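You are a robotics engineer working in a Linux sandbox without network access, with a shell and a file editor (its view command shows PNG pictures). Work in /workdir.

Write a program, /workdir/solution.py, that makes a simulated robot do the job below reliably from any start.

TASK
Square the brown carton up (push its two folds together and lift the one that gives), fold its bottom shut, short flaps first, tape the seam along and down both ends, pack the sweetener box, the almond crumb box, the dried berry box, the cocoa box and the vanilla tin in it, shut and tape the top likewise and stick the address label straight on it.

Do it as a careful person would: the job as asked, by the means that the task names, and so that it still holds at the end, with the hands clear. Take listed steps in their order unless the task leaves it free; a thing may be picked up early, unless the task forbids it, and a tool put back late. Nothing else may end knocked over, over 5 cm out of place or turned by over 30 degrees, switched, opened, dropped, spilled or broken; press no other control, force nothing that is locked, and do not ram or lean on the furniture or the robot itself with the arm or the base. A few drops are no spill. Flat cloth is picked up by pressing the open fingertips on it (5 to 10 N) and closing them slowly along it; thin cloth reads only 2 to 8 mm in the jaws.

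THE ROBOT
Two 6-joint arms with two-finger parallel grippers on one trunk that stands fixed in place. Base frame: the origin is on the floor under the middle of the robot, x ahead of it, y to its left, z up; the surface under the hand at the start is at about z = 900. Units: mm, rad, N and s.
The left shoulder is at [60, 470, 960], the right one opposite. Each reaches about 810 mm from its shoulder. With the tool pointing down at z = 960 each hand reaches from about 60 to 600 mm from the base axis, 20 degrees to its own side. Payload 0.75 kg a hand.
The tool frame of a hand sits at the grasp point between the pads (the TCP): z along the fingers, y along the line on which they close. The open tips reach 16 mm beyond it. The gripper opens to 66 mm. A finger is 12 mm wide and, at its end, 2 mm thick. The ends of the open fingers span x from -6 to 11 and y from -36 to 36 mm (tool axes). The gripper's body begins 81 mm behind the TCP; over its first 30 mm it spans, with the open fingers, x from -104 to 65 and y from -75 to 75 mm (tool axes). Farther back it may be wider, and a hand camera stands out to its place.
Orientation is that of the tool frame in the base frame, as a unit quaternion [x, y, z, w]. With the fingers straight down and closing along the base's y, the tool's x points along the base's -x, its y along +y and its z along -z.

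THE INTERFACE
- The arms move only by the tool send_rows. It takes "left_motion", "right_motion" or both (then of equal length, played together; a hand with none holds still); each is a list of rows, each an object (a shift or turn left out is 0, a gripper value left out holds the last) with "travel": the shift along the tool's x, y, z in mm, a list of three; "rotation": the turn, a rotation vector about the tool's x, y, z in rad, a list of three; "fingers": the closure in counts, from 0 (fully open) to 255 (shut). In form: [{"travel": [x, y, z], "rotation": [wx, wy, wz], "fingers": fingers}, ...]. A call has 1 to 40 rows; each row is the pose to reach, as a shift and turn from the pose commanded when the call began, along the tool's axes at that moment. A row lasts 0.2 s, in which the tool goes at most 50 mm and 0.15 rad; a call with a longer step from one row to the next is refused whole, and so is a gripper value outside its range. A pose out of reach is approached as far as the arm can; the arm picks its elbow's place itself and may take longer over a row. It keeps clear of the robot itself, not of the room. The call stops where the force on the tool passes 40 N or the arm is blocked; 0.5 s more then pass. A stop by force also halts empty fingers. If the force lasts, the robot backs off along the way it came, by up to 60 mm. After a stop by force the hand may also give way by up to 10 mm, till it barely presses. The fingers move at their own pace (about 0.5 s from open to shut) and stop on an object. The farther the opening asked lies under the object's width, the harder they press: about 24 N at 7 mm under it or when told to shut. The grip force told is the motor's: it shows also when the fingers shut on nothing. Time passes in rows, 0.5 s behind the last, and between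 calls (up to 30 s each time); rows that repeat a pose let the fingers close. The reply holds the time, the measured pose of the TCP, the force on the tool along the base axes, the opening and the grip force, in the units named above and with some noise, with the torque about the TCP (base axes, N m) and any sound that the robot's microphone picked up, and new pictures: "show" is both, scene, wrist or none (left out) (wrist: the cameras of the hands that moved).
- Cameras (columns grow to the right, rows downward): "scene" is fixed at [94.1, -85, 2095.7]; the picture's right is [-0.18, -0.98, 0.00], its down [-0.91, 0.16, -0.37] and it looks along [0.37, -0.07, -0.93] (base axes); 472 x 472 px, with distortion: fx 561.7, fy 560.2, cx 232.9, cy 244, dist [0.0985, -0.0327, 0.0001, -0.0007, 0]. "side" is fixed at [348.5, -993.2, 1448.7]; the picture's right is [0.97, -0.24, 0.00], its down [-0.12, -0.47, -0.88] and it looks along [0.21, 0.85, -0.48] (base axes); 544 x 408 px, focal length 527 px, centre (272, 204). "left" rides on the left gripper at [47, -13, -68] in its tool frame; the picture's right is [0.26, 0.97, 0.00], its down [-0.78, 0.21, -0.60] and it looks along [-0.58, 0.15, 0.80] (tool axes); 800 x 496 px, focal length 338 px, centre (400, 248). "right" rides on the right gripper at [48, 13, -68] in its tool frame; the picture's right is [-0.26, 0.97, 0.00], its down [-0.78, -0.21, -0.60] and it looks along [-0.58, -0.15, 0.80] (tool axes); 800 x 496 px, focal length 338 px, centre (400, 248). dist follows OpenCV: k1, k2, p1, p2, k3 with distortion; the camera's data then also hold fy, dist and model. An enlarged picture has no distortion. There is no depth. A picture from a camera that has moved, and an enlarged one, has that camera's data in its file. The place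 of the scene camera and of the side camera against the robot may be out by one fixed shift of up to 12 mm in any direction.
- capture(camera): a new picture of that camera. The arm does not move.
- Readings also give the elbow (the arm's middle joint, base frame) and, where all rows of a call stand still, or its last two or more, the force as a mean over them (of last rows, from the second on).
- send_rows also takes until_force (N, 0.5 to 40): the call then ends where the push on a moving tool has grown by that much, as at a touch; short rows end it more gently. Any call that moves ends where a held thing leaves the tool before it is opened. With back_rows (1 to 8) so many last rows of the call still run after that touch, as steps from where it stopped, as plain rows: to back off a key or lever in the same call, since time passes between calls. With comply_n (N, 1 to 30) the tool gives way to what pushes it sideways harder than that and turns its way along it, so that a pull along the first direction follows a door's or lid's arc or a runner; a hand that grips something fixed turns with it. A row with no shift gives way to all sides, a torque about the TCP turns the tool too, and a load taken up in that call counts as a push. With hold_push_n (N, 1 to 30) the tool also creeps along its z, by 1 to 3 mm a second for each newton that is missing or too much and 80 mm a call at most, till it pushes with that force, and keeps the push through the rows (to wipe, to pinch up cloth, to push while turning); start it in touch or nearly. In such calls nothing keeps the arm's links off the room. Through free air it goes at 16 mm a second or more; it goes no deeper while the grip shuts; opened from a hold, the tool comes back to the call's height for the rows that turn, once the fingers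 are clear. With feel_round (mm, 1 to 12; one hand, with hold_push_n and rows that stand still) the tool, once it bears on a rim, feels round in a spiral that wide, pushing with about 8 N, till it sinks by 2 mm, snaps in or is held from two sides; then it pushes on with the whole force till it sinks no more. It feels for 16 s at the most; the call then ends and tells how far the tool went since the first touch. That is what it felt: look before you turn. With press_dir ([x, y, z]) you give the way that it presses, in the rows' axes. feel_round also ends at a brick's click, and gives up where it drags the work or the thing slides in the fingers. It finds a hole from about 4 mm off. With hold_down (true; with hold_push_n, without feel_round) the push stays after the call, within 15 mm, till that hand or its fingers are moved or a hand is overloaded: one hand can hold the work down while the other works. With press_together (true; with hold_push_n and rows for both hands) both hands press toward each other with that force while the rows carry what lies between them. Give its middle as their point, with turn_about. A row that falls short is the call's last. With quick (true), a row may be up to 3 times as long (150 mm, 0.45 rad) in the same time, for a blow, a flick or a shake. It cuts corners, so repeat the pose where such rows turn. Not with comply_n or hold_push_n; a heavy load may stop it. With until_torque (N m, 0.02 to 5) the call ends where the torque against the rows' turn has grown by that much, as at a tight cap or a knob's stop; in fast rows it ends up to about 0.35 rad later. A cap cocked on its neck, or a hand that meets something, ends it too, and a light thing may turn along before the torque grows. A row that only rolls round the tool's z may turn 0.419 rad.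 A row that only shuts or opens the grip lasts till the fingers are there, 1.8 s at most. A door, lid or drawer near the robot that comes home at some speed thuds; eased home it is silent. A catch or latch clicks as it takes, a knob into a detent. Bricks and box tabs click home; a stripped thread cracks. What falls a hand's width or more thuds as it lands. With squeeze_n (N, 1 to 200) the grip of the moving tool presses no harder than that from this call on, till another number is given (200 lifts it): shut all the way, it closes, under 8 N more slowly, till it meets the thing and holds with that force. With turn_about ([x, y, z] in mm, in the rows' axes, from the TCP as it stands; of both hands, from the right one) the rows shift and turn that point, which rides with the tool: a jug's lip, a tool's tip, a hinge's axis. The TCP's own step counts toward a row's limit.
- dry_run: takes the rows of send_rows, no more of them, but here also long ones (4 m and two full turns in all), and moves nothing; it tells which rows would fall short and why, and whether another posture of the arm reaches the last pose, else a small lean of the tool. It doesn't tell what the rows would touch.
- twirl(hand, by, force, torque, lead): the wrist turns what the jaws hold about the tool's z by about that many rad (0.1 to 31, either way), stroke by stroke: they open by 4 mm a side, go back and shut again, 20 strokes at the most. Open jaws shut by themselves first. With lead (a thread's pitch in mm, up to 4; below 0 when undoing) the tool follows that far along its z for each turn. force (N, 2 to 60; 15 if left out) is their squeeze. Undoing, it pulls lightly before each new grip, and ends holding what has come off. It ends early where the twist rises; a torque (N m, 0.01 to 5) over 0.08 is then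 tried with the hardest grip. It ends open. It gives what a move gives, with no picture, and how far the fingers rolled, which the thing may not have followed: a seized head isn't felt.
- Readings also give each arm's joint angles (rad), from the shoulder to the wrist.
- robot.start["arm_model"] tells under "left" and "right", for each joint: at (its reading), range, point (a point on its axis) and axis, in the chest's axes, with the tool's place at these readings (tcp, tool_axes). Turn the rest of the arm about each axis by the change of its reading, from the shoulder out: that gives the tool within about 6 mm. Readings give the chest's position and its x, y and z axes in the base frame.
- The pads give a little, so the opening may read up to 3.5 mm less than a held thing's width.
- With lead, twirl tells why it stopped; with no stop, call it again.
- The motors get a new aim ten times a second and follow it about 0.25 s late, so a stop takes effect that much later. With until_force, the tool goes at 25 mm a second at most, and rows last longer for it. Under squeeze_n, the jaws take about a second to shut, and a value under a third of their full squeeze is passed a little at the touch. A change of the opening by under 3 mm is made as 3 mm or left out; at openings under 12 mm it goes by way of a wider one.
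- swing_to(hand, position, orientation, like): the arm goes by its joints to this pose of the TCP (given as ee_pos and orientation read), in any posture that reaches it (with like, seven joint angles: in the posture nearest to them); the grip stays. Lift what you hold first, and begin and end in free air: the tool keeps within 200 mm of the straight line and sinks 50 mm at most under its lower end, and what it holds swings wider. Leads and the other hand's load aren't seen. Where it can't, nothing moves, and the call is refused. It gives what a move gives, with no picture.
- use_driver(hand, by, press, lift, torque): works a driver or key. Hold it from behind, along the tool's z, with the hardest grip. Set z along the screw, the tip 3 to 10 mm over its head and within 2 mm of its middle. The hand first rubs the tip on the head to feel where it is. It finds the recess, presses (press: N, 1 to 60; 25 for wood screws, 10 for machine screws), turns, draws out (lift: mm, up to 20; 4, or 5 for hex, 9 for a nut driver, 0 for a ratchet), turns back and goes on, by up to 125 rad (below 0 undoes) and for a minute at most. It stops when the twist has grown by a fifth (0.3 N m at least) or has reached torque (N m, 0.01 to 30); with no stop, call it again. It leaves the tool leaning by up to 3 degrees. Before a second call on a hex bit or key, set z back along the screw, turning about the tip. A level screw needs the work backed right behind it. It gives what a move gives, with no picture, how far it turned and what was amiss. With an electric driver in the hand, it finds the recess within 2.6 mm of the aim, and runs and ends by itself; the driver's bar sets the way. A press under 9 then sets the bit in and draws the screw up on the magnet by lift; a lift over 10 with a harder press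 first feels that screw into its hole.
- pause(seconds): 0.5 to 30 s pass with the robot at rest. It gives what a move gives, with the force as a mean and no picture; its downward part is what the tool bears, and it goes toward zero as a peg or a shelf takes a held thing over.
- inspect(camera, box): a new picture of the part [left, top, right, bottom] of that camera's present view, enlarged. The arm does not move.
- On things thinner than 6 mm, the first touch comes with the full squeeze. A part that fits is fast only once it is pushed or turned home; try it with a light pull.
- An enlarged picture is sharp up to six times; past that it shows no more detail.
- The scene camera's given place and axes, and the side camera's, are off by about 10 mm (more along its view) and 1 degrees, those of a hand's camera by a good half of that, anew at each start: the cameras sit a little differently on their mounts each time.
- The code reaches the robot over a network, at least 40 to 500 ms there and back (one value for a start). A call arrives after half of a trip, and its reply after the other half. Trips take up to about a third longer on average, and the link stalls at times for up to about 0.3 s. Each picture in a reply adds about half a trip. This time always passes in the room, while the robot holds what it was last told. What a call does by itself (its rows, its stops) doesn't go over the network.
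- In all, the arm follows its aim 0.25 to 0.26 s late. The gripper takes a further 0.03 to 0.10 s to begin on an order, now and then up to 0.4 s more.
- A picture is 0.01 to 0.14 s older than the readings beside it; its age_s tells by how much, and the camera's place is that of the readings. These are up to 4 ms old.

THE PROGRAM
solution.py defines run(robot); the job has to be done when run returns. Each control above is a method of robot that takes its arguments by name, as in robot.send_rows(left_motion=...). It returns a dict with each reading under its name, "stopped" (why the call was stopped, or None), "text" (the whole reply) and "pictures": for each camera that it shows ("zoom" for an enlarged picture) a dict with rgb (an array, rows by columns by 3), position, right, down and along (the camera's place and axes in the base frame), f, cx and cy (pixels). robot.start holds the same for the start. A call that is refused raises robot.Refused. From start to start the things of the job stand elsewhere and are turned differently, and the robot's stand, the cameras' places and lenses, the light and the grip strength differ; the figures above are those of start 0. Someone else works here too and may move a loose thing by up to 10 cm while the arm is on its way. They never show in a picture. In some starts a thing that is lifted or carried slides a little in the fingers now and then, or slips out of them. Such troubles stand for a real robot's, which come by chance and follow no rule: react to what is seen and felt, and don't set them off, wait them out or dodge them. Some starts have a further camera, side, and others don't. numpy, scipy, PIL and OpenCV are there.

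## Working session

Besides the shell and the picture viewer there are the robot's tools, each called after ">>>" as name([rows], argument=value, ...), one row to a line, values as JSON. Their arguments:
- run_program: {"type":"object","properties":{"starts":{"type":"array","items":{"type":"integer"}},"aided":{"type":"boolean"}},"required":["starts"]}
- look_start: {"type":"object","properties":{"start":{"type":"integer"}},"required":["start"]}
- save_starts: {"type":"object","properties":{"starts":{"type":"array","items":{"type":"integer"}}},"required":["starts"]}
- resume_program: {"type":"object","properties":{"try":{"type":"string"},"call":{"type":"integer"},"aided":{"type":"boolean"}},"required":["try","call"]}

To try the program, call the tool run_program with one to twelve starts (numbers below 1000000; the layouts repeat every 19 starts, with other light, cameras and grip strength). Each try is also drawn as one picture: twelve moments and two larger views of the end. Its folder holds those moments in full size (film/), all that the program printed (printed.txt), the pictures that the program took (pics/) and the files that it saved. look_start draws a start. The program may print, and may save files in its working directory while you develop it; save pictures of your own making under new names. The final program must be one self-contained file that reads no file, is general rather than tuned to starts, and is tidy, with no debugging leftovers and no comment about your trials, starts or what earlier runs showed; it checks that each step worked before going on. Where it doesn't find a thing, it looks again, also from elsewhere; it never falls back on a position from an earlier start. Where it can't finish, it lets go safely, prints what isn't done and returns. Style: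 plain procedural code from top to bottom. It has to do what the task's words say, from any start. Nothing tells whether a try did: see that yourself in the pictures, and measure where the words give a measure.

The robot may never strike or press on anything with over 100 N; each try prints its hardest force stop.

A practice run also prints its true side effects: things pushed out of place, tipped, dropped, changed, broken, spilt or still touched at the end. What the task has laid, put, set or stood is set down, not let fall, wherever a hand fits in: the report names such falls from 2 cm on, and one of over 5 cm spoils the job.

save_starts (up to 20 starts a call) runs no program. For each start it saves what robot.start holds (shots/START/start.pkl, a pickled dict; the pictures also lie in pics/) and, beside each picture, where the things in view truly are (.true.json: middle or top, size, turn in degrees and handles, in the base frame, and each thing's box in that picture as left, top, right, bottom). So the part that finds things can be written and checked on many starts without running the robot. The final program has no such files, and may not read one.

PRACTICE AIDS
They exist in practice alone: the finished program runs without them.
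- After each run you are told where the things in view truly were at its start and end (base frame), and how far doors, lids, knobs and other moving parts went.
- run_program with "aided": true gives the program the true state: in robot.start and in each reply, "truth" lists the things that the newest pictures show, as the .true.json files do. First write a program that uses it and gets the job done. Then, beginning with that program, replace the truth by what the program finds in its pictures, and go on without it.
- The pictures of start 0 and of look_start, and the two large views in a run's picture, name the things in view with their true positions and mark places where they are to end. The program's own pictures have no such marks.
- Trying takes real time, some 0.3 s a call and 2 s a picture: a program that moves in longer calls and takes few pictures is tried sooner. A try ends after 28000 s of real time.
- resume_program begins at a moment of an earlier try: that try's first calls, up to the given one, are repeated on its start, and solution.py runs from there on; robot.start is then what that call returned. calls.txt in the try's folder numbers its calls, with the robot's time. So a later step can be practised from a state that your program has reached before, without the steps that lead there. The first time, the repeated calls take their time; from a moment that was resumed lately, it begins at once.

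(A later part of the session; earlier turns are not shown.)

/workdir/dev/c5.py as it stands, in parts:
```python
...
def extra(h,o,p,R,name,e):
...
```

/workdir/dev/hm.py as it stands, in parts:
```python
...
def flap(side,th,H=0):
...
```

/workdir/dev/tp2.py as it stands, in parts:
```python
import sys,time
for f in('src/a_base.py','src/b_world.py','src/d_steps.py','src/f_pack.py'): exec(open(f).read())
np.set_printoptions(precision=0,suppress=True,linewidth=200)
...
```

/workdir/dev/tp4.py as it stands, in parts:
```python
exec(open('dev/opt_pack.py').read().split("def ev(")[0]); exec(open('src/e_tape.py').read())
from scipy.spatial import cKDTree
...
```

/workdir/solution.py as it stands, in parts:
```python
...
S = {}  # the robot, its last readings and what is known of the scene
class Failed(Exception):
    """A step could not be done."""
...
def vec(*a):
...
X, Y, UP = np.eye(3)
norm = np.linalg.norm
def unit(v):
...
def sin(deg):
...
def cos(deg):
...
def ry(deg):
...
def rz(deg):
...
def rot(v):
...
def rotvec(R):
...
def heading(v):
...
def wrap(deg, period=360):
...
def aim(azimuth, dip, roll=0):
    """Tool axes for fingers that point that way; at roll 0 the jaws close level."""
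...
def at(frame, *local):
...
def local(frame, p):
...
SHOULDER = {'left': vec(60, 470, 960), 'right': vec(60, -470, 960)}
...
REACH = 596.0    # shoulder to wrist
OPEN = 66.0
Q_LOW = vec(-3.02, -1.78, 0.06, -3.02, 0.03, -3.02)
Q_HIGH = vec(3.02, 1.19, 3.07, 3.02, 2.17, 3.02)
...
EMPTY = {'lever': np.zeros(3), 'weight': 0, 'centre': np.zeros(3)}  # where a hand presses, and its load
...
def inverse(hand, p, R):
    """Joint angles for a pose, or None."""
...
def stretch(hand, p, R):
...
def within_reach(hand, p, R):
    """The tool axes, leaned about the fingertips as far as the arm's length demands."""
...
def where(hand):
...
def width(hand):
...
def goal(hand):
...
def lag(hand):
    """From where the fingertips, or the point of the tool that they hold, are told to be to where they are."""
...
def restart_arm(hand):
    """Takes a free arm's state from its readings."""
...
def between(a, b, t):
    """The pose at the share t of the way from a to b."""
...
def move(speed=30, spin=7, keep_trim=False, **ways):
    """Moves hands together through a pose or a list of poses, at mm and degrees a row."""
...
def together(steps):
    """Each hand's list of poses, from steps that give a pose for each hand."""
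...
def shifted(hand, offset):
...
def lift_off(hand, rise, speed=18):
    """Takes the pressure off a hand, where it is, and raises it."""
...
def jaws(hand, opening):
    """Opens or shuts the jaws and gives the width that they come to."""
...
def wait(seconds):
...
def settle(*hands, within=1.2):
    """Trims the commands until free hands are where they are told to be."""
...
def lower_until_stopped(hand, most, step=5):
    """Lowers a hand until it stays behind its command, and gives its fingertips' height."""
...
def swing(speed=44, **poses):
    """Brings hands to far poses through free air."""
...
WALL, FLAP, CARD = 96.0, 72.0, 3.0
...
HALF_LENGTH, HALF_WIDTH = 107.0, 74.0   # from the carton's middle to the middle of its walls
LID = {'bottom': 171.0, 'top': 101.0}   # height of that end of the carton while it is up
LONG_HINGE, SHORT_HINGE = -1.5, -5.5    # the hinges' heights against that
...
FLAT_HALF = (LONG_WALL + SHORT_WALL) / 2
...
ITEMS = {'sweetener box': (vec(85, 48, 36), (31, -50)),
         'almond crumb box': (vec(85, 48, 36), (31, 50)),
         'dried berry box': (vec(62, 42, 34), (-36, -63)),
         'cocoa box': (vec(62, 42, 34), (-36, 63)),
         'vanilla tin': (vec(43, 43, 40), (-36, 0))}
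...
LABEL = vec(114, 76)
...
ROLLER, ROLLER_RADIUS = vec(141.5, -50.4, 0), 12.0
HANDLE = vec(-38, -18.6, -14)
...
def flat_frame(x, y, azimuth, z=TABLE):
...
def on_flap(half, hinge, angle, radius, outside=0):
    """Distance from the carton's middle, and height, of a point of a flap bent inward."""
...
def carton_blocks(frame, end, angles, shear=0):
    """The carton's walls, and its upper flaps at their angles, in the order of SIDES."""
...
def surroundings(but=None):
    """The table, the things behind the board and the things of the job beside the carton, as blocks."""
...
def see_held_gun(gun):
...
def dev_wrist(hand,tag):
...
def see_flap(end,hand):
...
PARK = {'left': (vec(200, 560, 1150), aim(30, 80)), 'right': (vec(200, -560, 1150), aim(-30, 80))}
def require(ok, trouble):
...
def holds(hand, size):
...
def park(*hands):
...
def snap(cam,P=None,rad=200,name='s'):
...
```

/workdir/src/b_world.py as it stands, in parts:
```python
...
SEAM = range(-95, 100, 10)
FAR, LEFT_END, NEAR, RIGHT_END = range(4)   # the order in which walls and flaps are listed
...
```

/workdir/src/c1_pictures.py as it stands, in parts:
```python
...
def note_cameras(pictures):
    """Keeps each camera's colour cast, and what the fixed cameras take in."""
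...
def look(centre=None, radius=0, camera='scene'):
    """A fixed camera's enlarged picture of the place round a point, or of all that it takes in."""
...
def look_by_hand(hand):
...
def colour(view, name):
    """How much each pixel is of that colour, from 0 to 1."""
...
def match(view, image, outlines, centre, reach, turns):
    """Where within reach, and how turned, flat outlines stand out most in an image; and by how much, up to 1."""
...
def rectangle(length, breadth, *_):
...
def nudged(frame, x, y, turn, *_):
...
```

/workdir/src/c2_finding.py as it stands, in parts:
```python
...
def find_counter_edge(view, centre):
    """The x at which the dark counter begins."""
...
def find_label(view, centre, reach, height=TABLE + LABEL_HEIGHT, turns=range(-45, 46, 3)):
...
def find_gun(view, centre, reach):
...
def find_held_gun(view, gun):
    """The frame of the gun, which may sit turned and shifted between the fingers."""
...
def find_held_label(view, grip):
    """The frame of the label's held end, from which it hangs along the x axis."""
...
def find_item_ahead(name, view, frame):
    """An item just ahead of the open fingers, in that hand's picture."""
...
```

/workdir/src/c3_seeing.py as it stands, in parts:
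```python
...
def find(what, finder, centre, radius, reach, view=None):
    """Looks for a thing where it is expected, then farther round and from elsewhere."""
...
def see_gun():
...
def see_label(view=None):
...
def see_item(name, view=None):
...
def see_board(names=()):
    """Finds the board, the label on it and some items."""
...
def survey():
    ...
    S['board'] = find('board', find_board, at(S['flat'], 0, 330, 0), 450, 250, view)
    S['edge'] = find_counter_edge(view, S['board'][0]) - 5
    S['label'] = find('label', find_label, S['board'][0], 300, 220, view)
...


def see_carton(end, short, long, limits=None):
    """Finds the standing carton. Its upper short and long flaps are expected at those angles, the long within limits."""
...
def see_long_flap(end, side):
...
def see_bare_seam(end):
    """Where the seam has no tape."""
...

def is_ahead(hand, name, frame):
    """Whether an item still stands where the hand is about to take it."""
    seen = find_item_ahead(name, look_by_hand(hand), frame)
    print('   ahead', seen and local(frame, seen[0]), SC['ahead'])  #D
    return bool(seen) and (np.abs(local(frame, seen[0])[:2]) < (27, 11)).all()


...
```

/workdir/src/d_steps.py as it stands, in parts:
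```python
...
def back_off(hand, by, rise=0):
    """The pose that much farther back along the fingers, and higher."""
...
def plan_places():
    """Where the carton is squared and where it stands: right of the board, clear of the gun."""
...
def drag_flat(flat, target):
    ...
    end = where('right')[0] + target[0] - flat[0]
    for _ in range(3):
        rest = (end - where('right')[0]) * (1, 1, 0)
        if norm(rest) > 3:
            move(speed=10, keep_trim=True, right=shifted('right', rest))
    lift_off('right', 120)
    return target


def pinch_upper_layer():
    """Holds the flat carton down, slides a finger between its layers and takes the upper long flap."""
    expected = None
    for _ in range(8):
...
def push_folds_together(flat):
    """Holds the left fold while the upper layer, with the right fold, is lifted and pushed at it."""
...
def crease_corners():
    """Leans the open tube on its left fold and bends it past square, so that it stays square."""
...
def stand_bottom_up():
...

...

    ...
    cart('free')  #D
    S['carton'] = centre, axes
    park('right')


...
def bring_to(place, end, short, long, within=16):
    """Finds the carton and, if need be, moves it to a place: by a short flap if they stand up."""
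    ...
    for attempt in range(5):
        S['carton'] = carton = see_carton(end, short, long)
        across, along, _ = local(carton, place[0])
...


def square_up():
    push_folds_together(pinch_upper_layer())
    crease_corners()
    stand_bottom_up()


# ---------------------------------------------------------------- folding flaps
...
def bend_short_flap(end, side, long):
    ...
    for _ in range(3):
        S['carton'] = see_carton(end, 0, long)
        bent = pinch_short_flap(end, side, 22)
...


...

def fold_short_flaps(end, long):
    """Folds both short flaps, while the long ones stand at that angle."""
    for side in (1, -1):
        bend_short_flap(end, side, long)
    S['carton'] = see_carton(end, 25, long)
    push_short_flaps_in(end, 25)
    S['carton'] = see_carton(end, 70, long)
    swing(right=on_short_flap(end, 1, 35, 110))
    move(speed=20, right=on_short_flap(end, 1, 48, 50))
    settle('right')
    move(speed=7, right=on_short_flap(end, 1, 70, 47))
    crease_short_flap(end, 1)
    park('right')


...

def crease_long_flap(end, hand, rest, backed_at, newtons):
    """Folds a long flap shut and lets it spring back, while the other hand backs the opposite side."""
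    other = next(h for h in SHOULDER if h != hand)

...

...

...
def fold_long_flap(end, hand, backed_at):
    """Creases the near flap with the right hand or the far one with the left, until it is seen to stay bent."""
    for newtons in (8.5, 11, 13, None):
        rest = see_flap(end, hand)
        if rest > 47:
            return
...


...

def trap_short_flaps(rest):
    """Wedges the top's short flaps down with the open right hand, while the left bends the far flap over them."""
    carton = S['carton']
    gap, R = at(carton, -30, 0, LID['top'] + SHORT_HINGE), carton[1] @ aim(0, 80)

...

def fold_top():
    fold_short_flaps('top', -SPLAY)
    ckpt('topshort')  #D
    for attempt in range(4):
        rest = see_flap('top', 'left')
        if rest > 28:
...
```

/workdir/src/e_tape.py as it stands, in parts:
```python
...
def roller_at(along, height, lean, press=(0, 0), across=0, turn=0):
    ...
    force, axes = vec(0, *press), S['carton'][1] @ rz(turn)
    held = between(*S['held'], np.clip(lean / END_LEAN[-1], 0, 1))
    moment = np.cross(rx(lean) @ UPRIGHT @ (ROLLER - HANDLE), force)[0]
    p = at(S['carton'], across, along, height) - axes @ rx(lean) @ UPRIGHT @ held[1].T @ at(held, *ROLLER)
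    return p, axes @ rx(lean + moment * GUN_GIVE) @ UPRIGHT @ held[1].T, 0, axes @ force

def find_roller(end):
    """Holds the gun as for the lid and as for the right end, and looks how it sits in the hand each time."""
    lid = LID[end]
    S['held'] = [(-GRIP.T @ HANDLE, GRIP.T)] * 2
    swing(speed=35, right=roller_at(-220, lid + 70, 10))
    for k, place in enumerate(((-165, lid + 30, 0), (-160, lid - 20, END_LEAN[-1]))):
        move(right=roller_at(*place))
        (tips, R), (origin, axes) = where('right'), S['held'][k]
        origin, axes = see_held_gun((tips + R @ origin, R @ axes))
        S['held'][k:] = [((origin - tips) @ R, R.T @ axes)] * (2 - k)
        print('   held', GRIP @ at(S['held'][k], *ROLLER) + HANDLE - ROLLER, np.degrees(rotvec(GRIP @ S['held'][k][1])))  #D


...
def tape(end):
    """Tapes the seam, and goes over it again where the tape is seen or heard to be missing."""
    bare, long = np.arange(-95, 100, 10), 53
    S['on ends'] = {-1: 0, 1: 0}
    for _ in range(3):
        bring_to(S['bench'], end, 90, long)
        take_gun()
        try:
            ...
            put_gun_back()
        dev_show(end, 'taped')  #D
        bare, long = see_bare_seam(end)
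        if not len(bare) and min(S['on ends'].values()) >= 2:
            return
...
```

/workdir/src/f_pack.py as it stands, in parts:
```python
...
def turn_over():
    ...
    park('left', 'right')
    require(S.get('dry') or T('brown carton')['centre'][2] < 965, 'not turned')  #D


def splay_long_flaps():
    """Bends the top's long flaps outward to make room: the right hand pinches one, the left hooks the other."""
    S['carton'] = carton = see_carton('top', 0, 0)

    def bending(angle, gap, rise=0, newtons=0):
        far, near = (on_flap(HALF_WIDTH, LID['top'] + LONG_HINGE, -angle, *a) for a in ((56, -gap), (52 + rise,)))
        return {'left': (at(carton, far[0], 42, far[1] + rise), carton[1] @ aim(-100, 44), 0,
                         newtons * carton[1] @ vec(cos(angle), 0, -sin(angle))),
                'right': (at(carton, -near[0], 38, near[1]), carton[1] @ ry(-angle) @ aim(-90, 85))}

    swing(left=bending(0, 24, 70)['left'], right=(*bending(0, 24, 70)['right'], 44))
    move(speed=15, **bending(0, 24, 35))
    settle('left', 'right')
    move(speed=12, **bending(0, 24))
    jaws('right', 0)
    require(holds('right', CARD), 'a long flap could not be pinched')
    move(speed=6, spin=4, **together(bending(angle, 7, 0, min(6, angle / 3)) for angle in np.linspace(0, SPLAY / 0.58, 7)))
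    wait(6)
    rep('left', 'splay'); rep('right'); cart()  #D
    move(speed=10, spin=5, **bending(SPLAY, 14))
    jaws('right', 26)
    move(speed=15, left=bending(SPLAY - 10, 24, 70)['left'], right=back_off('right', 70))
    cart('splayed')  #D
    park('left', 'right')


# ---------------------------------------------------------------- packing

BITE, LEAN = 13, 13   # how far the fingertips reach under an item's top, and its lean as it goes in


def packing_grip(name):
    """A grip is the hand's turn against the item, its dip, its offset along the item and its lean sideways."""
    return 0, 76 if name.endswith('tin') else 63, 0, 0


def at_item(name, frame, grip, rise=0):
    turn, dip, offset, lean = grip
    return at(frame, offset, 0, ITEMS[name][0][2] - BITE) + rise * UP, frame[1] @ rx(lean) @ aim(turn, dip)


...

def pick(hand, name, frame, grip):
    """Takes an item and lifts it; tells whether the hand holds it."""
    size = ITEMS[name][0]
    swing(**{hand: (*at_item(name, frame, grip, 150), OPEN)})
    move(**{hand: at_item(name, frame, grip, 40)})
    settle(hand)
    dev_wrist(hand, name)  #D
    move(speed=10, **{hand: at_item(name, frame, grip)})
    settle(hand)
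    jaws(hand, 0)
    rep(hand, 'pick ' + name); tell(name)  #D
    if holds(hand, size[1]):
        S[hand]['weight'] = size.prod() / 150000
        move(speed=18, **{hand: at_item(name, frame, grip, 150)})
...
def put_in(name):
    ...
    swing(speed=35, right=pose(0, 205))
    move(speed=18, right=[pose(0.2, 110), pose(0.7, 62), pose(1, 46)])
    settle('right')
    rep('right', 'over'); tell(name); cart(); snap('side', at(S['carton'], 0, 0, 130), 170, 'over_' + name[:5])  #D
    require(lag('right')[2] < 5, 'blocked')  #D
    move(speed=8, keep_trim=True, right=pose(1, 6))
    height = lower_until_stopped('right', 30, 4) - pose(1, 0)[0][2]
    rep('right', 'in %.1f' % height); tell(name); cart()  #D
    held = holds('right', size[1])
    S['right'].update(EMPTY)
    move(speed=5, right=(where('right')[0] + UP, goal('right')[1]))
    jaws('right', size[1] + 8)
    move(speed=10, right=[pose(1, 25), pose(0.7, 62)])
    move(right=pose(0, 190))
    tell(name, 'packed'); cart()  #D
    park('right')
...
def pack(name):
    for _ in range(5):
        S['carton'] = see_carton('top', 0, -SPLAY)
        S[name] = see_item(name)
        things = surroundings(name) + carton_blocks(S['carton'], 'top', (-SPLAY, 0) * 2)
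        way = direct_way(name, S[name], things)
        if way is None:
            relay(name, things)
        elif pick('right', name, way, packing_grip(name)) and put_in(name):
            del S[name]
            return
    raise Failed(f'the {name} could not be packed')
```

```bash
cd /workdir; python3 - <<'E'
def edit(p,*pairs):
    s=open(p).read()
    for a,b in pairs:
        assert a in s,(p,a)
        s=s.replace(a,b)
    open(p,'w').write(s)
edit('src/c3_seeing.py',("find_counter_edge(view, S['board'][0]) - 5","find_counter_edge(view, S['board'][0])"),
('''def is_ahead(hand, name, frame):
    """Whether an item still stands where the hand is about to take it."""
    seen = find_item_ahead(name, look_by_hand(hand), frame)
    print('   ahead', seen and local(frame, seen[0]), SC['ahead'])  #D
    return bool(seen) and (np.abs(local(frame, seen[0])[:2]) < (27, 11)).all()
''','''def bottom_is_up():
    """Whether the taped bottom shows on top of the carton."""
    lid, turn = at(S['carton'], 0, 0, LID['bottom']), heading(S['carton'][1][:, 0])
    view = look(lid, 220)
    score = match(view, colour(view, 'tape'), [rectangle(48, 190)], lid, 80, turn + np.arange(-30, 31, 5))[1]
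    print('   bottom up %.2f' % score)  #D
    return score > .45


def still_there(frame, seen, within):
    """Whether a hand's camera shows a thing where it is taken to be, or a second look from above has put it there."""
    print('   ahead', seen and local(frame, seen[0]), SC.get('ahead'), SC.get('gun'))  #D
    again = 'doubted' in S and norm(S.pop('doubted') - frame[0]) < 8
    if again or seen and (np.abs(local(frame, seen[0])[:2]) < within).all():
        return True
    S['doubted'] = frame[0]
    return False
'''))
edit('src/d_steps.py',
("    S['carton'] = centre, axes\n    park('right')","    del S['flat']\n    S.update(carton=(centre, axes), end='bottom', flaps=np.zeros(4))\n    park('right')"),
("S['carton'] = carton = see_carton(","carton = see_carton("),("S['carton'] = see_carton(","see_carton("),
('''def square_up():
    push_folds_together(pinch_upper_layer())
    crease_corners()
''','''def square_up():
    plan_places()
    push_folds_together(pinch_upper_layer())
    ckpt('open')  #D
    crease_corners()
'''),
('''def fold_short_flaps(end, long):
    """Folds both short flaps, while the long ones stand at that angle."""
    for side in (1, -1):
        bend_short_flap(end, side, long)
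    see_carton(end, 25, long)
    push_short_flaps_in(end, 25)
    see_carton(end, 70, long)
    swing(right=on_short_flap(end, 1, 35, 110))
    move(speed=20, right=on_short_flap(end, 1, 48, 50))
    settle('right')
    move(speed=7, right=on_short_flap(end, 1, 70, 47))
    crease_short_flap(end, 1)
    park('right')
''','''def fold_short_flap(end, side, rest):
    swing(right=on_short_flap(end, side, rest - 25, 110))
    move(speed=20, right=on_short_flap(end, side, rest - 12, 50))
    settle('right')
    move(speed=7, right=[on_short_flap(end, side, angle, 47) for angle in range(int(rest) + 10, 80, 20)])
    crease_short_flap(end, side)
    park('right')


def fold_short_flaps(end, long):
    """Folds both short flaps, while the long ones stand at that angle."""
    for side in (1, -1):
        bend_short_flap(end, side, long)
    see_carton(end, 25, long)
    push_short_flaps_in(end, 25)
    see_carton(end, 70, long)
    fold_short_flap(end, 1, 60)
    for _ in range(3):
        see_carton(end, 70, long)
        side, rest = min(zip((1, -1), S['flaps'][1::2]), key=lambda flap: flap[1])
        if rest > 58:
            return
        fold_short_flap(end, side, rest)
    require(rest > 40, 'a short flap would not stay in')
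'''),
('''    for newtons in (8.5, 11, 13, None):
        rest = see_flap(end, hand)
''','''    side = NEAR if hand == 'right' else FAR
    for newtons in (8.5, 11, 13, None):
        rest = see_long_flap(end, side)
'''),
("        crease_long_flap(end, hand, rest, backed_at, newtons)\n","        crease_long_flap(end, hand, rest, backed_at, newtons)\n        S['flaps'][side] = 50\n"),
("def fold_top():\n","def fold_top():\n    see_board()\n    plan_places()\n"),
("rest = see_flap('top', 'left')","rest = see_long_flap('top', FAR)"),
("        trap_short_flaps(rest)\n","        trap_short_flaps(rest)\n        S['flaps'][FAR] = 35\n"))
edit('src/e_tape.py',
('''    for _ in range(3):
        S['gun'] = gun = graspable(see_gun())
        swing(right=(*at_handle(gun, 150), OPEN))
        move(right=at_handle(gun, 55))
        settle('right')
        dev_wrist('right', 'gun')  #D
        move(speed=12, right=at_handle(gun))
        settle('right')
        jaws('right', 0)
        rep('right', 'gun'); tell('gun')  #D
''','''    for _ in range(5):
        lying = see_gun()
        S['gun'] = gun = graspable(lying)
        swing(right=(*at_handle(gun, 150), OPEN))
        move(right=at_handle(gun, 55))
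        settle('right')
        if still_there(lying, find_gun(look_by_hand('right'), lying[0], 60), (24, 15)):
            move(speed=12, right=at_handle(gun))
            settle('right')
            jaws('right', 0)
        rep('right', 'gun'); tell('gun')  #D
'''),
("    held = between(*S['held'], np.clip(lean / END_LEAN[-1], 0, 1))\n",""),
("UPRIGHT @ held[1].T @ at(held, *ROLLER)","UPRIGHT @ S['held'][1].T @ at(S['held'], *ROLLER)"),
("@ UPRIGHT @ held[1].T, 0,","@ UPRIGHT @ S['held'][1].T, 0,"),
('''    """Holds the gun as for the lid and as for the right end, and looks how it sits in the hand each time."""
    lid = LID[end]
    S['held'] = [(-GRIP.T @ HANDLE, GRIP.T)] * 2
    swing(speed=35, right=roller_at(-220, lid + 70, 10))
    for k, place in enumerate(((-165, lid + 30, 0), (-160, lid - 20, END_LEAN[-1]))):
        move(right=roller_at(*place))
        (tips, R), (origin, axes) = where('right'), S['held'][k]
        origin, axes = see_held_gun((tips + R @ origin, R @ axes))
        S['held'][k:] = [((origin - tips) @ R, R.T @ axes)] * (2 - k)
        print('   held', GRIP @ at(S['held'][k], *ROLLER) + HANDLE - ROLLER, np.degrees(rotvec(GRIP @ S['held'][k][1])))  #D
''','''    """Holds the gun beside the carton, and looks how it sits in the hand."""
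    S['held'] = -GRIP.T @ HANDLE, GRIP.T
    swing(speed=35, right=roller_at(-220, LID[end] + 70, 10))
    for along, height, lean in ((-165, -20, END_LEAN[-1]), (-190, 20, 55)):
        move(right=roller_at(along, LID[end] + height, lean))
        tips, R = where('right')
        gun = tips + R @ S['held'][0], R @ S['held'][1]
        seen = find_held_gun(look(at(gun, 70, -10, 0), 190), gun)
        if seen:
            dev_found('held gun', seen)  #D
            S['held'] = (seen[0] - tips) @ R, R.T @ seen[1]
            return
    raise Failed('the tape gun was not seen in the hand')
'''),
('''    bare, long = np.arange(-95, 100, 10), 53
    S['on ends'] = {-1: 0, 1: 0}
    for _ in range(3):
        bring_to(S['bench'], end, 90, long)
''','''    bare, S['on ends'] = SEAM, {-1: 0, 1: 0}
    for _ in range(3):
        bring_to(S['bench'], end, 90, S['flaps'][::2])
'''),
("        dev_show(end, 'taped')  #D\n        bare, long = see_bare_seam(end)\n        if not len(bare) and","        bare = see_bare_seam(end)\n        dev_show(end)  #D\n        if not bare and"))
s=open('src/f_pack.py').read(); a=s.index('def splay_long_flaps'); b=s.index('# ---------------------------------------------------------------- packing')
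s=s[:a]+'''def splay_long_flaps():
    """Bends the top's long flaps outward to make room: the right hand pinches one, the left hooks the other."""
    carton, rest = S['carton'], -S['flaps'][::2]

    def bending(angles, gap, rise=0, newtons=0):
        far = on_flap(HALF_WIDTH, LID['top'] + LONG_HINGE, -angles[0], 56, -gap)
        near = on_flap(HALF_WIDTH, LID['top'] + LONG_HINGE, -angles[1], 52 + rise)
        return {'left': (at(carton, far[0], 42, far[1] + rise), carton[1] @ aim(-100, 44), 0,
                         newtons * carton[1] @ vec(cos(angles[0]), 0, -sin(angles[0]))),
                'right': (at(carton, -near[0], 38, near[1]), carton[1] @ ry(-angles[1]) @ aim(-90, 85))}

    swing(left=bending(rest, 24, 70)['left'], right=(*bending(rest, 24, 70)['right'], 44))
    move(speed=15, **bending(rest, 24, 35))
    settle('left', 'right')
    move(speed=12, **bending(rest, 24))
    jaws('right', 0)
    if holds('right', CARD):
        move(speed=6, spin=4, **together(bending(angles, 7, 0, min(6, k * 10 / 3))
                                         for k, angles in enumerate(np.linspace(rest, SPLAY / 0.58, 7))))
        wait(6)
        rep('left', 'splay'); rep('right'); cart()  #D
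        rest = vec(SPLAY, SPLAY)
        move(speed=10, spin=5, **bending(rest, 14))
    jaws('right', 26)
    move(speed=15, left=bending(rest - 10, 24, 70)['left'], right=back_off('right', 70))
    cart('splayed')  #D
    park('left', 'right')


def open_top():
    """Turns the carton over, splays its long flaps and brings it to where it is packed."""
    see_board()
    plan_places()
    for attempt in range(3):
        turn_over()
        if not bottom_is_up():
            break
        require(attempt < 2, 'the carton could not be turned over')
    ckpt('flipped')  #D
    bring_to(S['bench'], 'top', 0, 0, 25)
    for attempt in range(3):
        splay_long_flaps()
        see_carton('top', 0, -SPLAY, (-55, 15))
        if S['flaps'][::2].max() < -14:
            break
        require(attempt < 2, 'the long flaps would not stay open')
    bring_to(S['packing'], 'top', 0, S['flaps'][::2])


'''+s[b:]
open('src/f_pack.py','w').write(s)
edit('src/f_pack.py',("S['carton'] = carton = see_carton(","carton = see_carton("),("S['carton'] = see_carton(","see_carton("),
("    require(S.get('dry') or T('brown carton')['centre'][2] < 965, 'not turned')  #D\n",""),
('''def pick(hand''','''def holds_item(hand, name):
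    return ITEMS[name][0].min() - 4.5 < width(hand) < OPEN - 2.5


def pick(hand'''),
('''    size = ITEMS[name][0]
    swing(**{hand: (*at_item''','''    swing(**{hand: (*at_item'''),
('''    dev_wrist(hand, name)  #D
    move(speed=10, **{hand: at_item(name, frame, grip)})
    settle(hand)
    jaws(hand, 0)
''','''    if still_there(frame, find_item_ahead(name, look_by_hand(hand), frame), (27, 11)):
        move(speed=10, **{hand: at_item(name, frame, grip)})
        settle(hand)
        jaws(hand, 0)
'''),
("holds(hand, size[1])","holds_item(hand, name)"),("= size.prod() / 150000","= ITEMS[name][0].prod() / 150000"),
('''    settle(hand)
    lower_until_stopped(hand, 35)
    S[hand].update(EMPTY)
''','''    settle(hand)
    if holds_item(hand, name):
        lower_until_stopped(hand, 35)
    S[hand].update(EMPTY)
'''),
('''    move(speed=18, right=[pose(0.2, 110), pose(0.7, 62), pose(1, 46)])
    settle('right')
    rep('right', 'over'); tell(name); cart(); snap('side', at(S['carton'], 0, 0, 130), 170, 'over_' + name[:5])  #D
    require(lag('right')[2] < 5, 'blocked')  #D
    move(speed=8, keep_trim=True, right=pose(1, 6))
    height = lower_until_stopped('right', 30, 4) - pose(1, 0)[0][2]
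    rep('right', 'in %.1f' % height); tell(name); cart()  #D
    held = holds('right', size[1])
    S['right'].update(EMPTY)
    move(speed=5, right=(where('right')[0] + UP, goal('right')[1]))
    jaws('right', size[1] + 8)
    move(speed=10, right=[pose(1, 25), pose(0.7, 62)])
    move(right=pose(0, 190))
''','''    move(speed=18, right=[pose(0.2, 110), pose(0.7, 62), pose(1, 46)])
    settle('right')
    rep('right', 'over'); tell(name); cart()  #D
    move(speed=8, keep_trim=True, right=pose(1, 6))
    if holds_item('right', name):
        lower_until_stopped('right', 30, 4)
    rep('right', 'in %.1f' % (where('right')[0] - pose(1, 0)[0])[2]); tell(name); cart()  #D
    held = holds_item('right', name)
    S['right'].update(EMPTY)
    move(speed=5, right=(where('right')[0] + UP, goal('right')[1]))
    jaws('right', width('right') + 10)
    move(speed=10, right=[pose(1, max(25, (goal('right')[0] - pose(1, 0)[0])[2] + 15)), pose(0.7, 62)])
    move(right=pose(0, 190))
'''),
('''    for _ in range(5):
        see_carton('top', 0, -SPLAY)
        S[name] = see_item(name)
        things = surroundings(name) + carton_blocks(S['carton'], 'top', (-SPLAY, 0) * 2)
        way = direct_way(name, S[name], things)
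        if way is None:
            relay(name, things)
        elif pick('right', name, way, packing_grip(name)) and put_in(name):
            del S[name]
            return
    raise Failed(f'the {name} could not be packed')
''','''    for attempt in range(8):
        require(attempt < 7, f'the {name} could not be packed')
        carton = see_carton('top', 0, S['flaps'][::2]) if attempt != 1 else S['carton']
        see_board([other for other in ITEMS if other in S])
        if (np.abs(local(carton, S[name][0])[:2]) < (HALF_WIDTH, HALF_LENGTH)).all():
            break
        things = surroundings(name) + carton_blocks(carton, 'top', S['flaps'])
        way = direct_way(name, S[name], things)
        if way is None:
            relay(name, things)
        elif pick('right', name, way, packing_grip(name)) and put_in(name):
            break
    del S[name]
'''))
edit('src/f_pack.py',("see_carton('top', 0, S['flaps'][::2]) if attempt != 1 else S['carton']","see_carton('top', 0, -SPLAY)"))
E
cat > src/g_label.py <<'E'
# ---------------------------------------------------------------- the label

def peel_label():
    """Pinches the label's free end with the left hand and draws it off its feeder."""
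    def before(label, back, rise):
        return at(label, 15 - LABEL[0] / 2 - back, 0, rise), label[1] @ aim(0, 25, 90), 30

    label = see_label()
    swing(left=before(label, 60, 110))
    for _ in range(3):
        move(speed=20, left=before(label, 45, 20))
        expected, label = label, see_label()
        if norm(label[0] - expected[0]) < 12:
            break
        move(left=[before(expected, 60, 80), before(label, 60, 80)])
    move(speed=12, left=before(label, 26, 8))
    settle('left')
    move(speed=6, left=before(label, 0, 0))
    settle('left')
    jaws('left', 0)
    move(speed=7, left=before(label, 50, 5)[:2])
    move(speed=12, left=before(label, 100, 65)[:2])
    rep('left', 'peeled'); tell('address')  #D
    move(left=shifted('left', 60 * UP))


def laying_label(frame, along, height, dip, opening=0):
    """The left hand with the label's end, over the lid."""
    return at(frame, 0, LABEL[0] / 2 - 5 + along, LID['top'] + height), frame[1] @ aim(-90, dip, 90), opening


def fetch_label():
    """Holds the label over the lid; gives the carton's frame, turned and shifted by how the label sits in the hand."""
    for _ in range(3):
        carton = see_carton('top', 90, 90)
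        peel_label()
        swing(speed=30, left=laying_label(carton, 20, 130, 15))
        move(speed=15, left=laying_label(carton, 0, 85, 15))
        settle('left')
        end = where('left')[0] + 15 * carton[1][:, 1], carton[1] @ rz(-90)
        seen = find_held_label(look(at(carton, 0, 0, 130), 160), end)
        print('   held label', SC['held label'], SC['numbers'], seen and (local(end, seen[0]), heading(seen[1][:, 0]) - heading(end[1][:, 0]))); tell('address', 'over'); cart()  #D
        if seen and norm(seen[0] - end[0]) < 40:
            turn = rz(np.clip(wrap(heading(end[1][:, 0]) - heading(seen[1][:, 0])), -12, 12))
            tips = at(carton, -local(end, seen[0])[1] / 2, LABEL[0] / 2 - 5, 0)
            return tips - (LABEL[0] / 2 - 5) * (turn @ carton[1])[:, 1], turn @ carton[1]
        move(left=laying_label(carton, 20, 130, 15))
        park('left')
    raise Failed('the label could not be peeled off')


def stick_label():
    """Lays the label along the lid, pins it with the right hand while the left lets go, and smooths it."""
    frame, carton = fetch_label(), S['carton']

    def on_label(across, along, height, force=0):
        return at(carton, across, along, LID['top'] + height), carton[1] @ aim(40, 62), 0, -force * UP

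    move(speed=7, left=[laying_label(frame, *way) for way in ((-13, 50, 15), (-5, 25, 22), (0, 4, 24))])
    rep('left', 'laid'); tell('address')  #D
    swing(right=on_label(0, 0, 90))
    move(speed=15, right=on_label(0, 0, 14))
    move(speed=6, right=[on_label(0, 0, 2), on_label(0, 0, 2, 7)])
    move(left=laying_label(frame, 0, 9, 24, 11))
    move(speed=4, left=laying_label(frame, 35, 9, 24, 11))
    tell('address', 'out')  #D
    move(speed=15, left=laying_label(frame, 80, 70, 24, 11))
    park('left')
    for across, along in ((0, 52), (24, 52), (24, -36), (-24, -36), (-24, 52)):
        move(speed=14, right=[(where('right')[0] + 8 * UP, goal('right')[1]), on_label(across, along, 10)])
        move(speed=6, right=[on_label(across, along, 2), on_label(across, along, 2, 6)])
    move(speed=15, right=[(where('right')[0] + up * UP, goal('right')[1]) for up in (0, 90)])
    tell('address', 'stuck'); cart()  #D
    park('right')
    lid, straight = at(carton, 0, 0, LID['top']), heading(carton[1][:, 1])
    label = find('label', lambda *a: find_label(*a, lid[2], straight + np.arange(-30, 31, 3)), lid, 160, 50)
    require(abs(wrap(heading(label[1][:, 0]) - straight, 180)) < 10, 'the label is askew')


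E
cat > src/z_run.py <<'E'
# ---------------------------------------------------------------- the job

STEPS = [('find the things', calibrate),
         ('square the carton up', square_up),
         ('fold the bottom shut', fold_bottom),
         ('tape the bottom', lambda: tape('bottom')),
         ('turn the carton over', open_top),
         *((f'pack the {name}', lambda name=name: pack(name)) for name in ITEMS),
         ('fold the top shut', fold_top),
         ('tape the top', lambda: tape('top')),
         ('stick the label on', stick_label)]


def let_go(hand):
    """Sets down what a hand carries, and takes the hand away."""
    restart_arm(hand)
    if S[hand]['weight']:
        lower_until_stopped(hand, 400, 12)
        S[hand].update(EMPTY)
    if norm(goal(hand)[0] - PARK[hand][0]) > 40:
        jaws(hand, width(hand) + 20)
        lift_off(hand, 130)
        park(hand)


def run(robot):
    S.update(robot=robot, read=dict(robot.start), heard=[])
    note_cameras(robot.start['pictures'])
    for hand in SHOULDER:
        restart_arm(hand)
    dev_begin(robot)  #D
    for k, (what, step) in enumerate(STEPS):
        if k < S.get('step', 0): continue  #D
        try:
            step()
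            S['step'] = k + 1; ckpt(what.replace(' ', '_'))  #D
            if k == UNTIL: return  #D
        except (Failed, robot.Refused) as trouble:
            dev_failed(what, trouble)  #D
            print(f'Stopped: {trouble}. Not done:', ', '.join(what for what, _ in STEPS[k:]))
            break
    else:
        print('The carton is packed, taped and labelled.')
    for hand in SHOULDER:
        try:
            let_go(hand)
        except (Failed, robot.Refused) as trouble:
            print(f'The {hand} hand stays where it is: {trouble}.')
E
cat > dev/devlib2.py <<'E'
# ---- development aids
import pickle, builtins, time, os, traceback
from PIL import Image
np.set_printoptions(precision=1, suppress=True, linewidth=200)
SC={}
def safe(f):
    def g(*a,**k):
        try: return f(*a,**k)
        except (KeyError,TypeError,IndexError,ValueError) as e:
            if S.get('truth'): print('   (dev',f.__name__,repr(e)[:60],')')
    return g
def T(name): return S['truth'].get(name) or S['truth'].get('brown carton '+name)
def dev_score(n,s,**k): SC[n]=round(float(s),2); SC.update(k); SC['last']=SC[n]
def dev_note(r):
    S['now']={t['name']:t for t in r.get('truth',[])} if 'truth' in r else S.get('now',{})
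    S.setdefault('truth',{}).update(S['now'])
    if r.get('stopped'): print('  STOP',S['calls'],r['stopped'])
    if r.get('heard'): print('  HEARD',S['calls'],r['heard'])
    if 'short' in r.get('text','').split('truth')[0]: print('  SHORT',S['calls'],[l for l in r['text'].split('\n') if 'short' in l][:2])
def dev_reach(h,p,R,q,q0):
    global Q_LOW,Q_HIGH
    a,b=Q_LOW,Q_HIGH; Q_LOW,Q_HIGH=a-9,b+9; print('  REACH',h,p,R[:,2]*100,round(stretch(h,p,R)),'from',q0,'to',inverse(h,p,within_reach(h,p,R))); Q_LOW,Q_HIGH=a,b
def dev_path(paths): pass
def dev_state(): return {k:v for k,v in S.items() if k not in('robot','carton view','read')}
def ckpt(name):
    pickle.dump(dev_state(),open(f'ck_{name}.pkl','wb')); print('CKPT',name,S['calls'],'t',S['read'].get('t'),'cpu %.0f'%time.process_time(),time.strftime('%H:%M:%S'))
def dev_save(pic,cam):
    p=dict(pic); p['rgb']=cv2.imencode('.png',p['rgb'])[1]; who=[f.name for f in traceback.extract_stack()[:-2] if f.name not in('find','other_views','<genexpr>')][-1]
    pickle.dump(dict(pic=p,cam=cam,state=dev_state(),read={k:v for k,v in S['read'].items() if k[:4] in('left','righ')}),open(f"v_{S['calls']:04d}_{who}.pkl",'wb'))
def rep(h,tag=''):
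    e=np.degrees(rotvec(where(h)[1]@goal(h)[1].T))
    print(S['calls'],tag,h[0],where(h)[0].round(),'lag',lag(h),'rot %.1f'%norm(e),'F',vec(S['read'][h+'_wrist_force']).astype(int),'w',width(h))
@safe
def cart(tag=''):
    o=['']
    for n,t in S.get('now',{}).items():
        if n=='brown carton': o[0]=f"C{vec(t['centre']).astype(int)} y{t['yaw']:.0f} t{t['tilt']}"
        elif n.startswith('brown carton') and 'now' in t and abs(t['now'])>=1.5:
            w=n.split(); o.append(w[2][0].upper()+w[3][0]+f"={t['now']:.0f}")
    if S.get('now'): print('   ',S['calls'],tag,' '.join(o[:1]+sorted(o[1:])))
def tell(word,tag=''):
    for n,t in S.get('now',{}).items():
        if word in n: print('   ',tag,n,t['centre'],t.get('yaw'),t.get('tilt'))
def true_frame():
    t=T('brown carton'); f=vec(t['centre'])*[1,1,0]; a=wrap(t['yaw']+90,180)
    ref=vec(S['now']['brown carton inside top']['centre']) if 'brown carton inside top' in S['now'] else S['carton'][0]
    o=min((f+s*73.5*rz(a)[:,0] for s in(1,-1)),key=lambda o:norm((o-ref)[:2])); sh=90-S['truth'].get('brown carton left wall',{'now':90})['now']
    return flat_frame(*(o-rz(a)[:,1]*73.5*sin(sh))[:2],a)
@safe
def rel(h,tag=''):
    print('   ',tag,h[0],'in carton',local(true_frame() if S['truth'] else S['carton'],where(h)[0]),'lag',lag(h)@S['carton'][1],'F',(vec(S['read'][h+'_wrist_force'])@S['carton'][1]).astype(int))
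def dev_gun_true():
    t=T('red tape gun'); c,h=vec(t['centre']),vec(t['handles'][0])
    G=where('right')[1]@GRIP.T; want=unit(c-h); have=unit(G@vec(93.5,18.5,0))
    G=rot(np.cross(have,want))@G
    if abs(G[2,1])>.4: G=rot(want*(G[2,2]-cos(t['tilt']))/(np.cross(G[:,2],want)[2]))@G
    return c,G
@safe
def dev_roller(step=None):
    if S.get('dry'): return
    o=''
    if 'red tape gun' in S['now']:
        c,G=dev_gun_true(); f=true_frame(); o='true %s yaw %.0f'%(local(f,c+G@ROLLER).round(),wrap(heading(-G[:,2])-heading(f[1][:,0])))
        o+=' lean %.0f moved %s %.0f'%(np.degrees(np.arctan2(*((G[:,0]@f[1])[1:]*(1,-1)))),local(S['carton'],f[0])[:2].round(),wrap(heading(f[1][:,0])-heading(S['carton'][1][:,0])))
    print('  ',S['calls'],[round(float(a)) if np.ndim(a)==0 else vec(a).round().astype(int).tolist() for a in step],'lag',(lag('right')@S['carton'][1]).round(),o,'w',width('right'))
@safe
def dev_found(what,f):
    o=''; name={'flat carton':'brown carton','carton':'brown carton','label':'address label','tape gun':'red tape gun','held gun':'red tape gun'}.get(what,what); t=S['truth'].get(name)
    if t and what=='held gun':
        g=dev_gun_true(); o='err %s rot %s'%(((at(f,*ROLLER)-at(g,*ROLLER))@S['carton'][1]).round(),(np.degrees(rotvec(f[1]@g[1].T))@S['carton'][1]).round())
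    elif t:
        g=flat_frame(*t['centre'][:2],wrap(t['yaw']+90*(what!='tape gun'),180))
        if what=='flat carton': g=nudged(g,0,105-FLAT_HALF,0)
        if what=='carton': g=true_frame()
        e=(local(g,f[0])[:2].round().astype(int),wrap(heading(f[1][:,0])-heading(g[1][:,0]),180)*('tin' not in what)); o='err %s %.1f'%e+' BAD'*int(norm(e[0])>8 or abs(e[1])>5)
    if what=='carton':
        o+=' flaps %s shear %.0f'%(f[2].round().astype(int),SC['numbers'][3])
        if t:
            e=S['end']; g=lambda w:S['truth'].get(f'brown carton {w} {e} flap',{}).get('now',np.nan); a=(vec(g('back'),g('left'),g('front'),g('right')) if e=='bottom' else vec(g('front'),g('left'),g('back'),g('right')))
            o+=' true %s'%a.round()+' BADFLAP'*int(np.nanmax(np.abs(a-f[2])[::2])>10)
    if what=='held gun': o+=' %s'%SC['numbers']
    print('   SEE',S['calls'],what,SC.get('last'),f[0][:2].round().astype(int),'%.0f'%heading(f[1][:,0]),o)
def dev_show(end):
    if 'side' in S['fixed']: look(at(S['carton'],0,0,LID[end]-30),150,'side')
def dev_failed(what,trouble):
    print('FAILED',what,trouble,[f.name for f in traceback.extract_tb(trouble.__traceback__)][1:])
    if S.get('dry'): raise trouble
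    c=S['carton'][0] if 'carton' in S else vec(450,-200,900)
    for cam in S['fixed']: look(c+100*UP,300,cam)
def dev_begin(robot):
    S.update(calls=0); dev_note(robot.start)
    if S.get('dry'): return
    f=open('log.txt','w')
    def p(*a,**k):
        builtins.print(*a,file=f,flush=True)
        if str(a[0]).strip().startswith(('FAILED','STOP','!','The carton','Taping')): builtins.print(*a)
    globals()['print']=p
    print('host',os.uname()[1],os.cpu_count())
E
cat > dev/build.py <<'E'
#!/usr/bin/env python3
"build.py final | dev [UNTIL [extra.py ...]] -> solution.py"
import sys,glob,re
s='\n\n\n'.join(open(f).read().strip() for f in sorted(glob.glob('/workdir/src/*.py')))+'\n'
if sys.argv[1]=='final':
    s=''.join(l for l in s.splitlines(True) if not l.rstrip().endswith('#D')); out=sys.argv[2] if len(sys.argv)>2 else 'solution.py'
else:
    s+=open('/workdir/dev/devlib2.py').read()+'\nUNTIL=%s\n'%(sys.argv[2] if len(sys.argv)>2 else None)+''.join(open('/workdir/dev/'+f).read() for f in sys.argv[3:]); out='solution.py'
open('/workdir/'+out,'w').write(s)
E
python3 dev/build.py final /dev/../final_check.py 2>/dev/null; python3 dev/build.py final final_check.py; python3 -m pyflakes final_check.py 2>&1 | head; python3 -c "import final_check"; wc final_check.py
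```

```text
python3.13: No module named pyflakes
  2325  13393 102573 final_check.py
```

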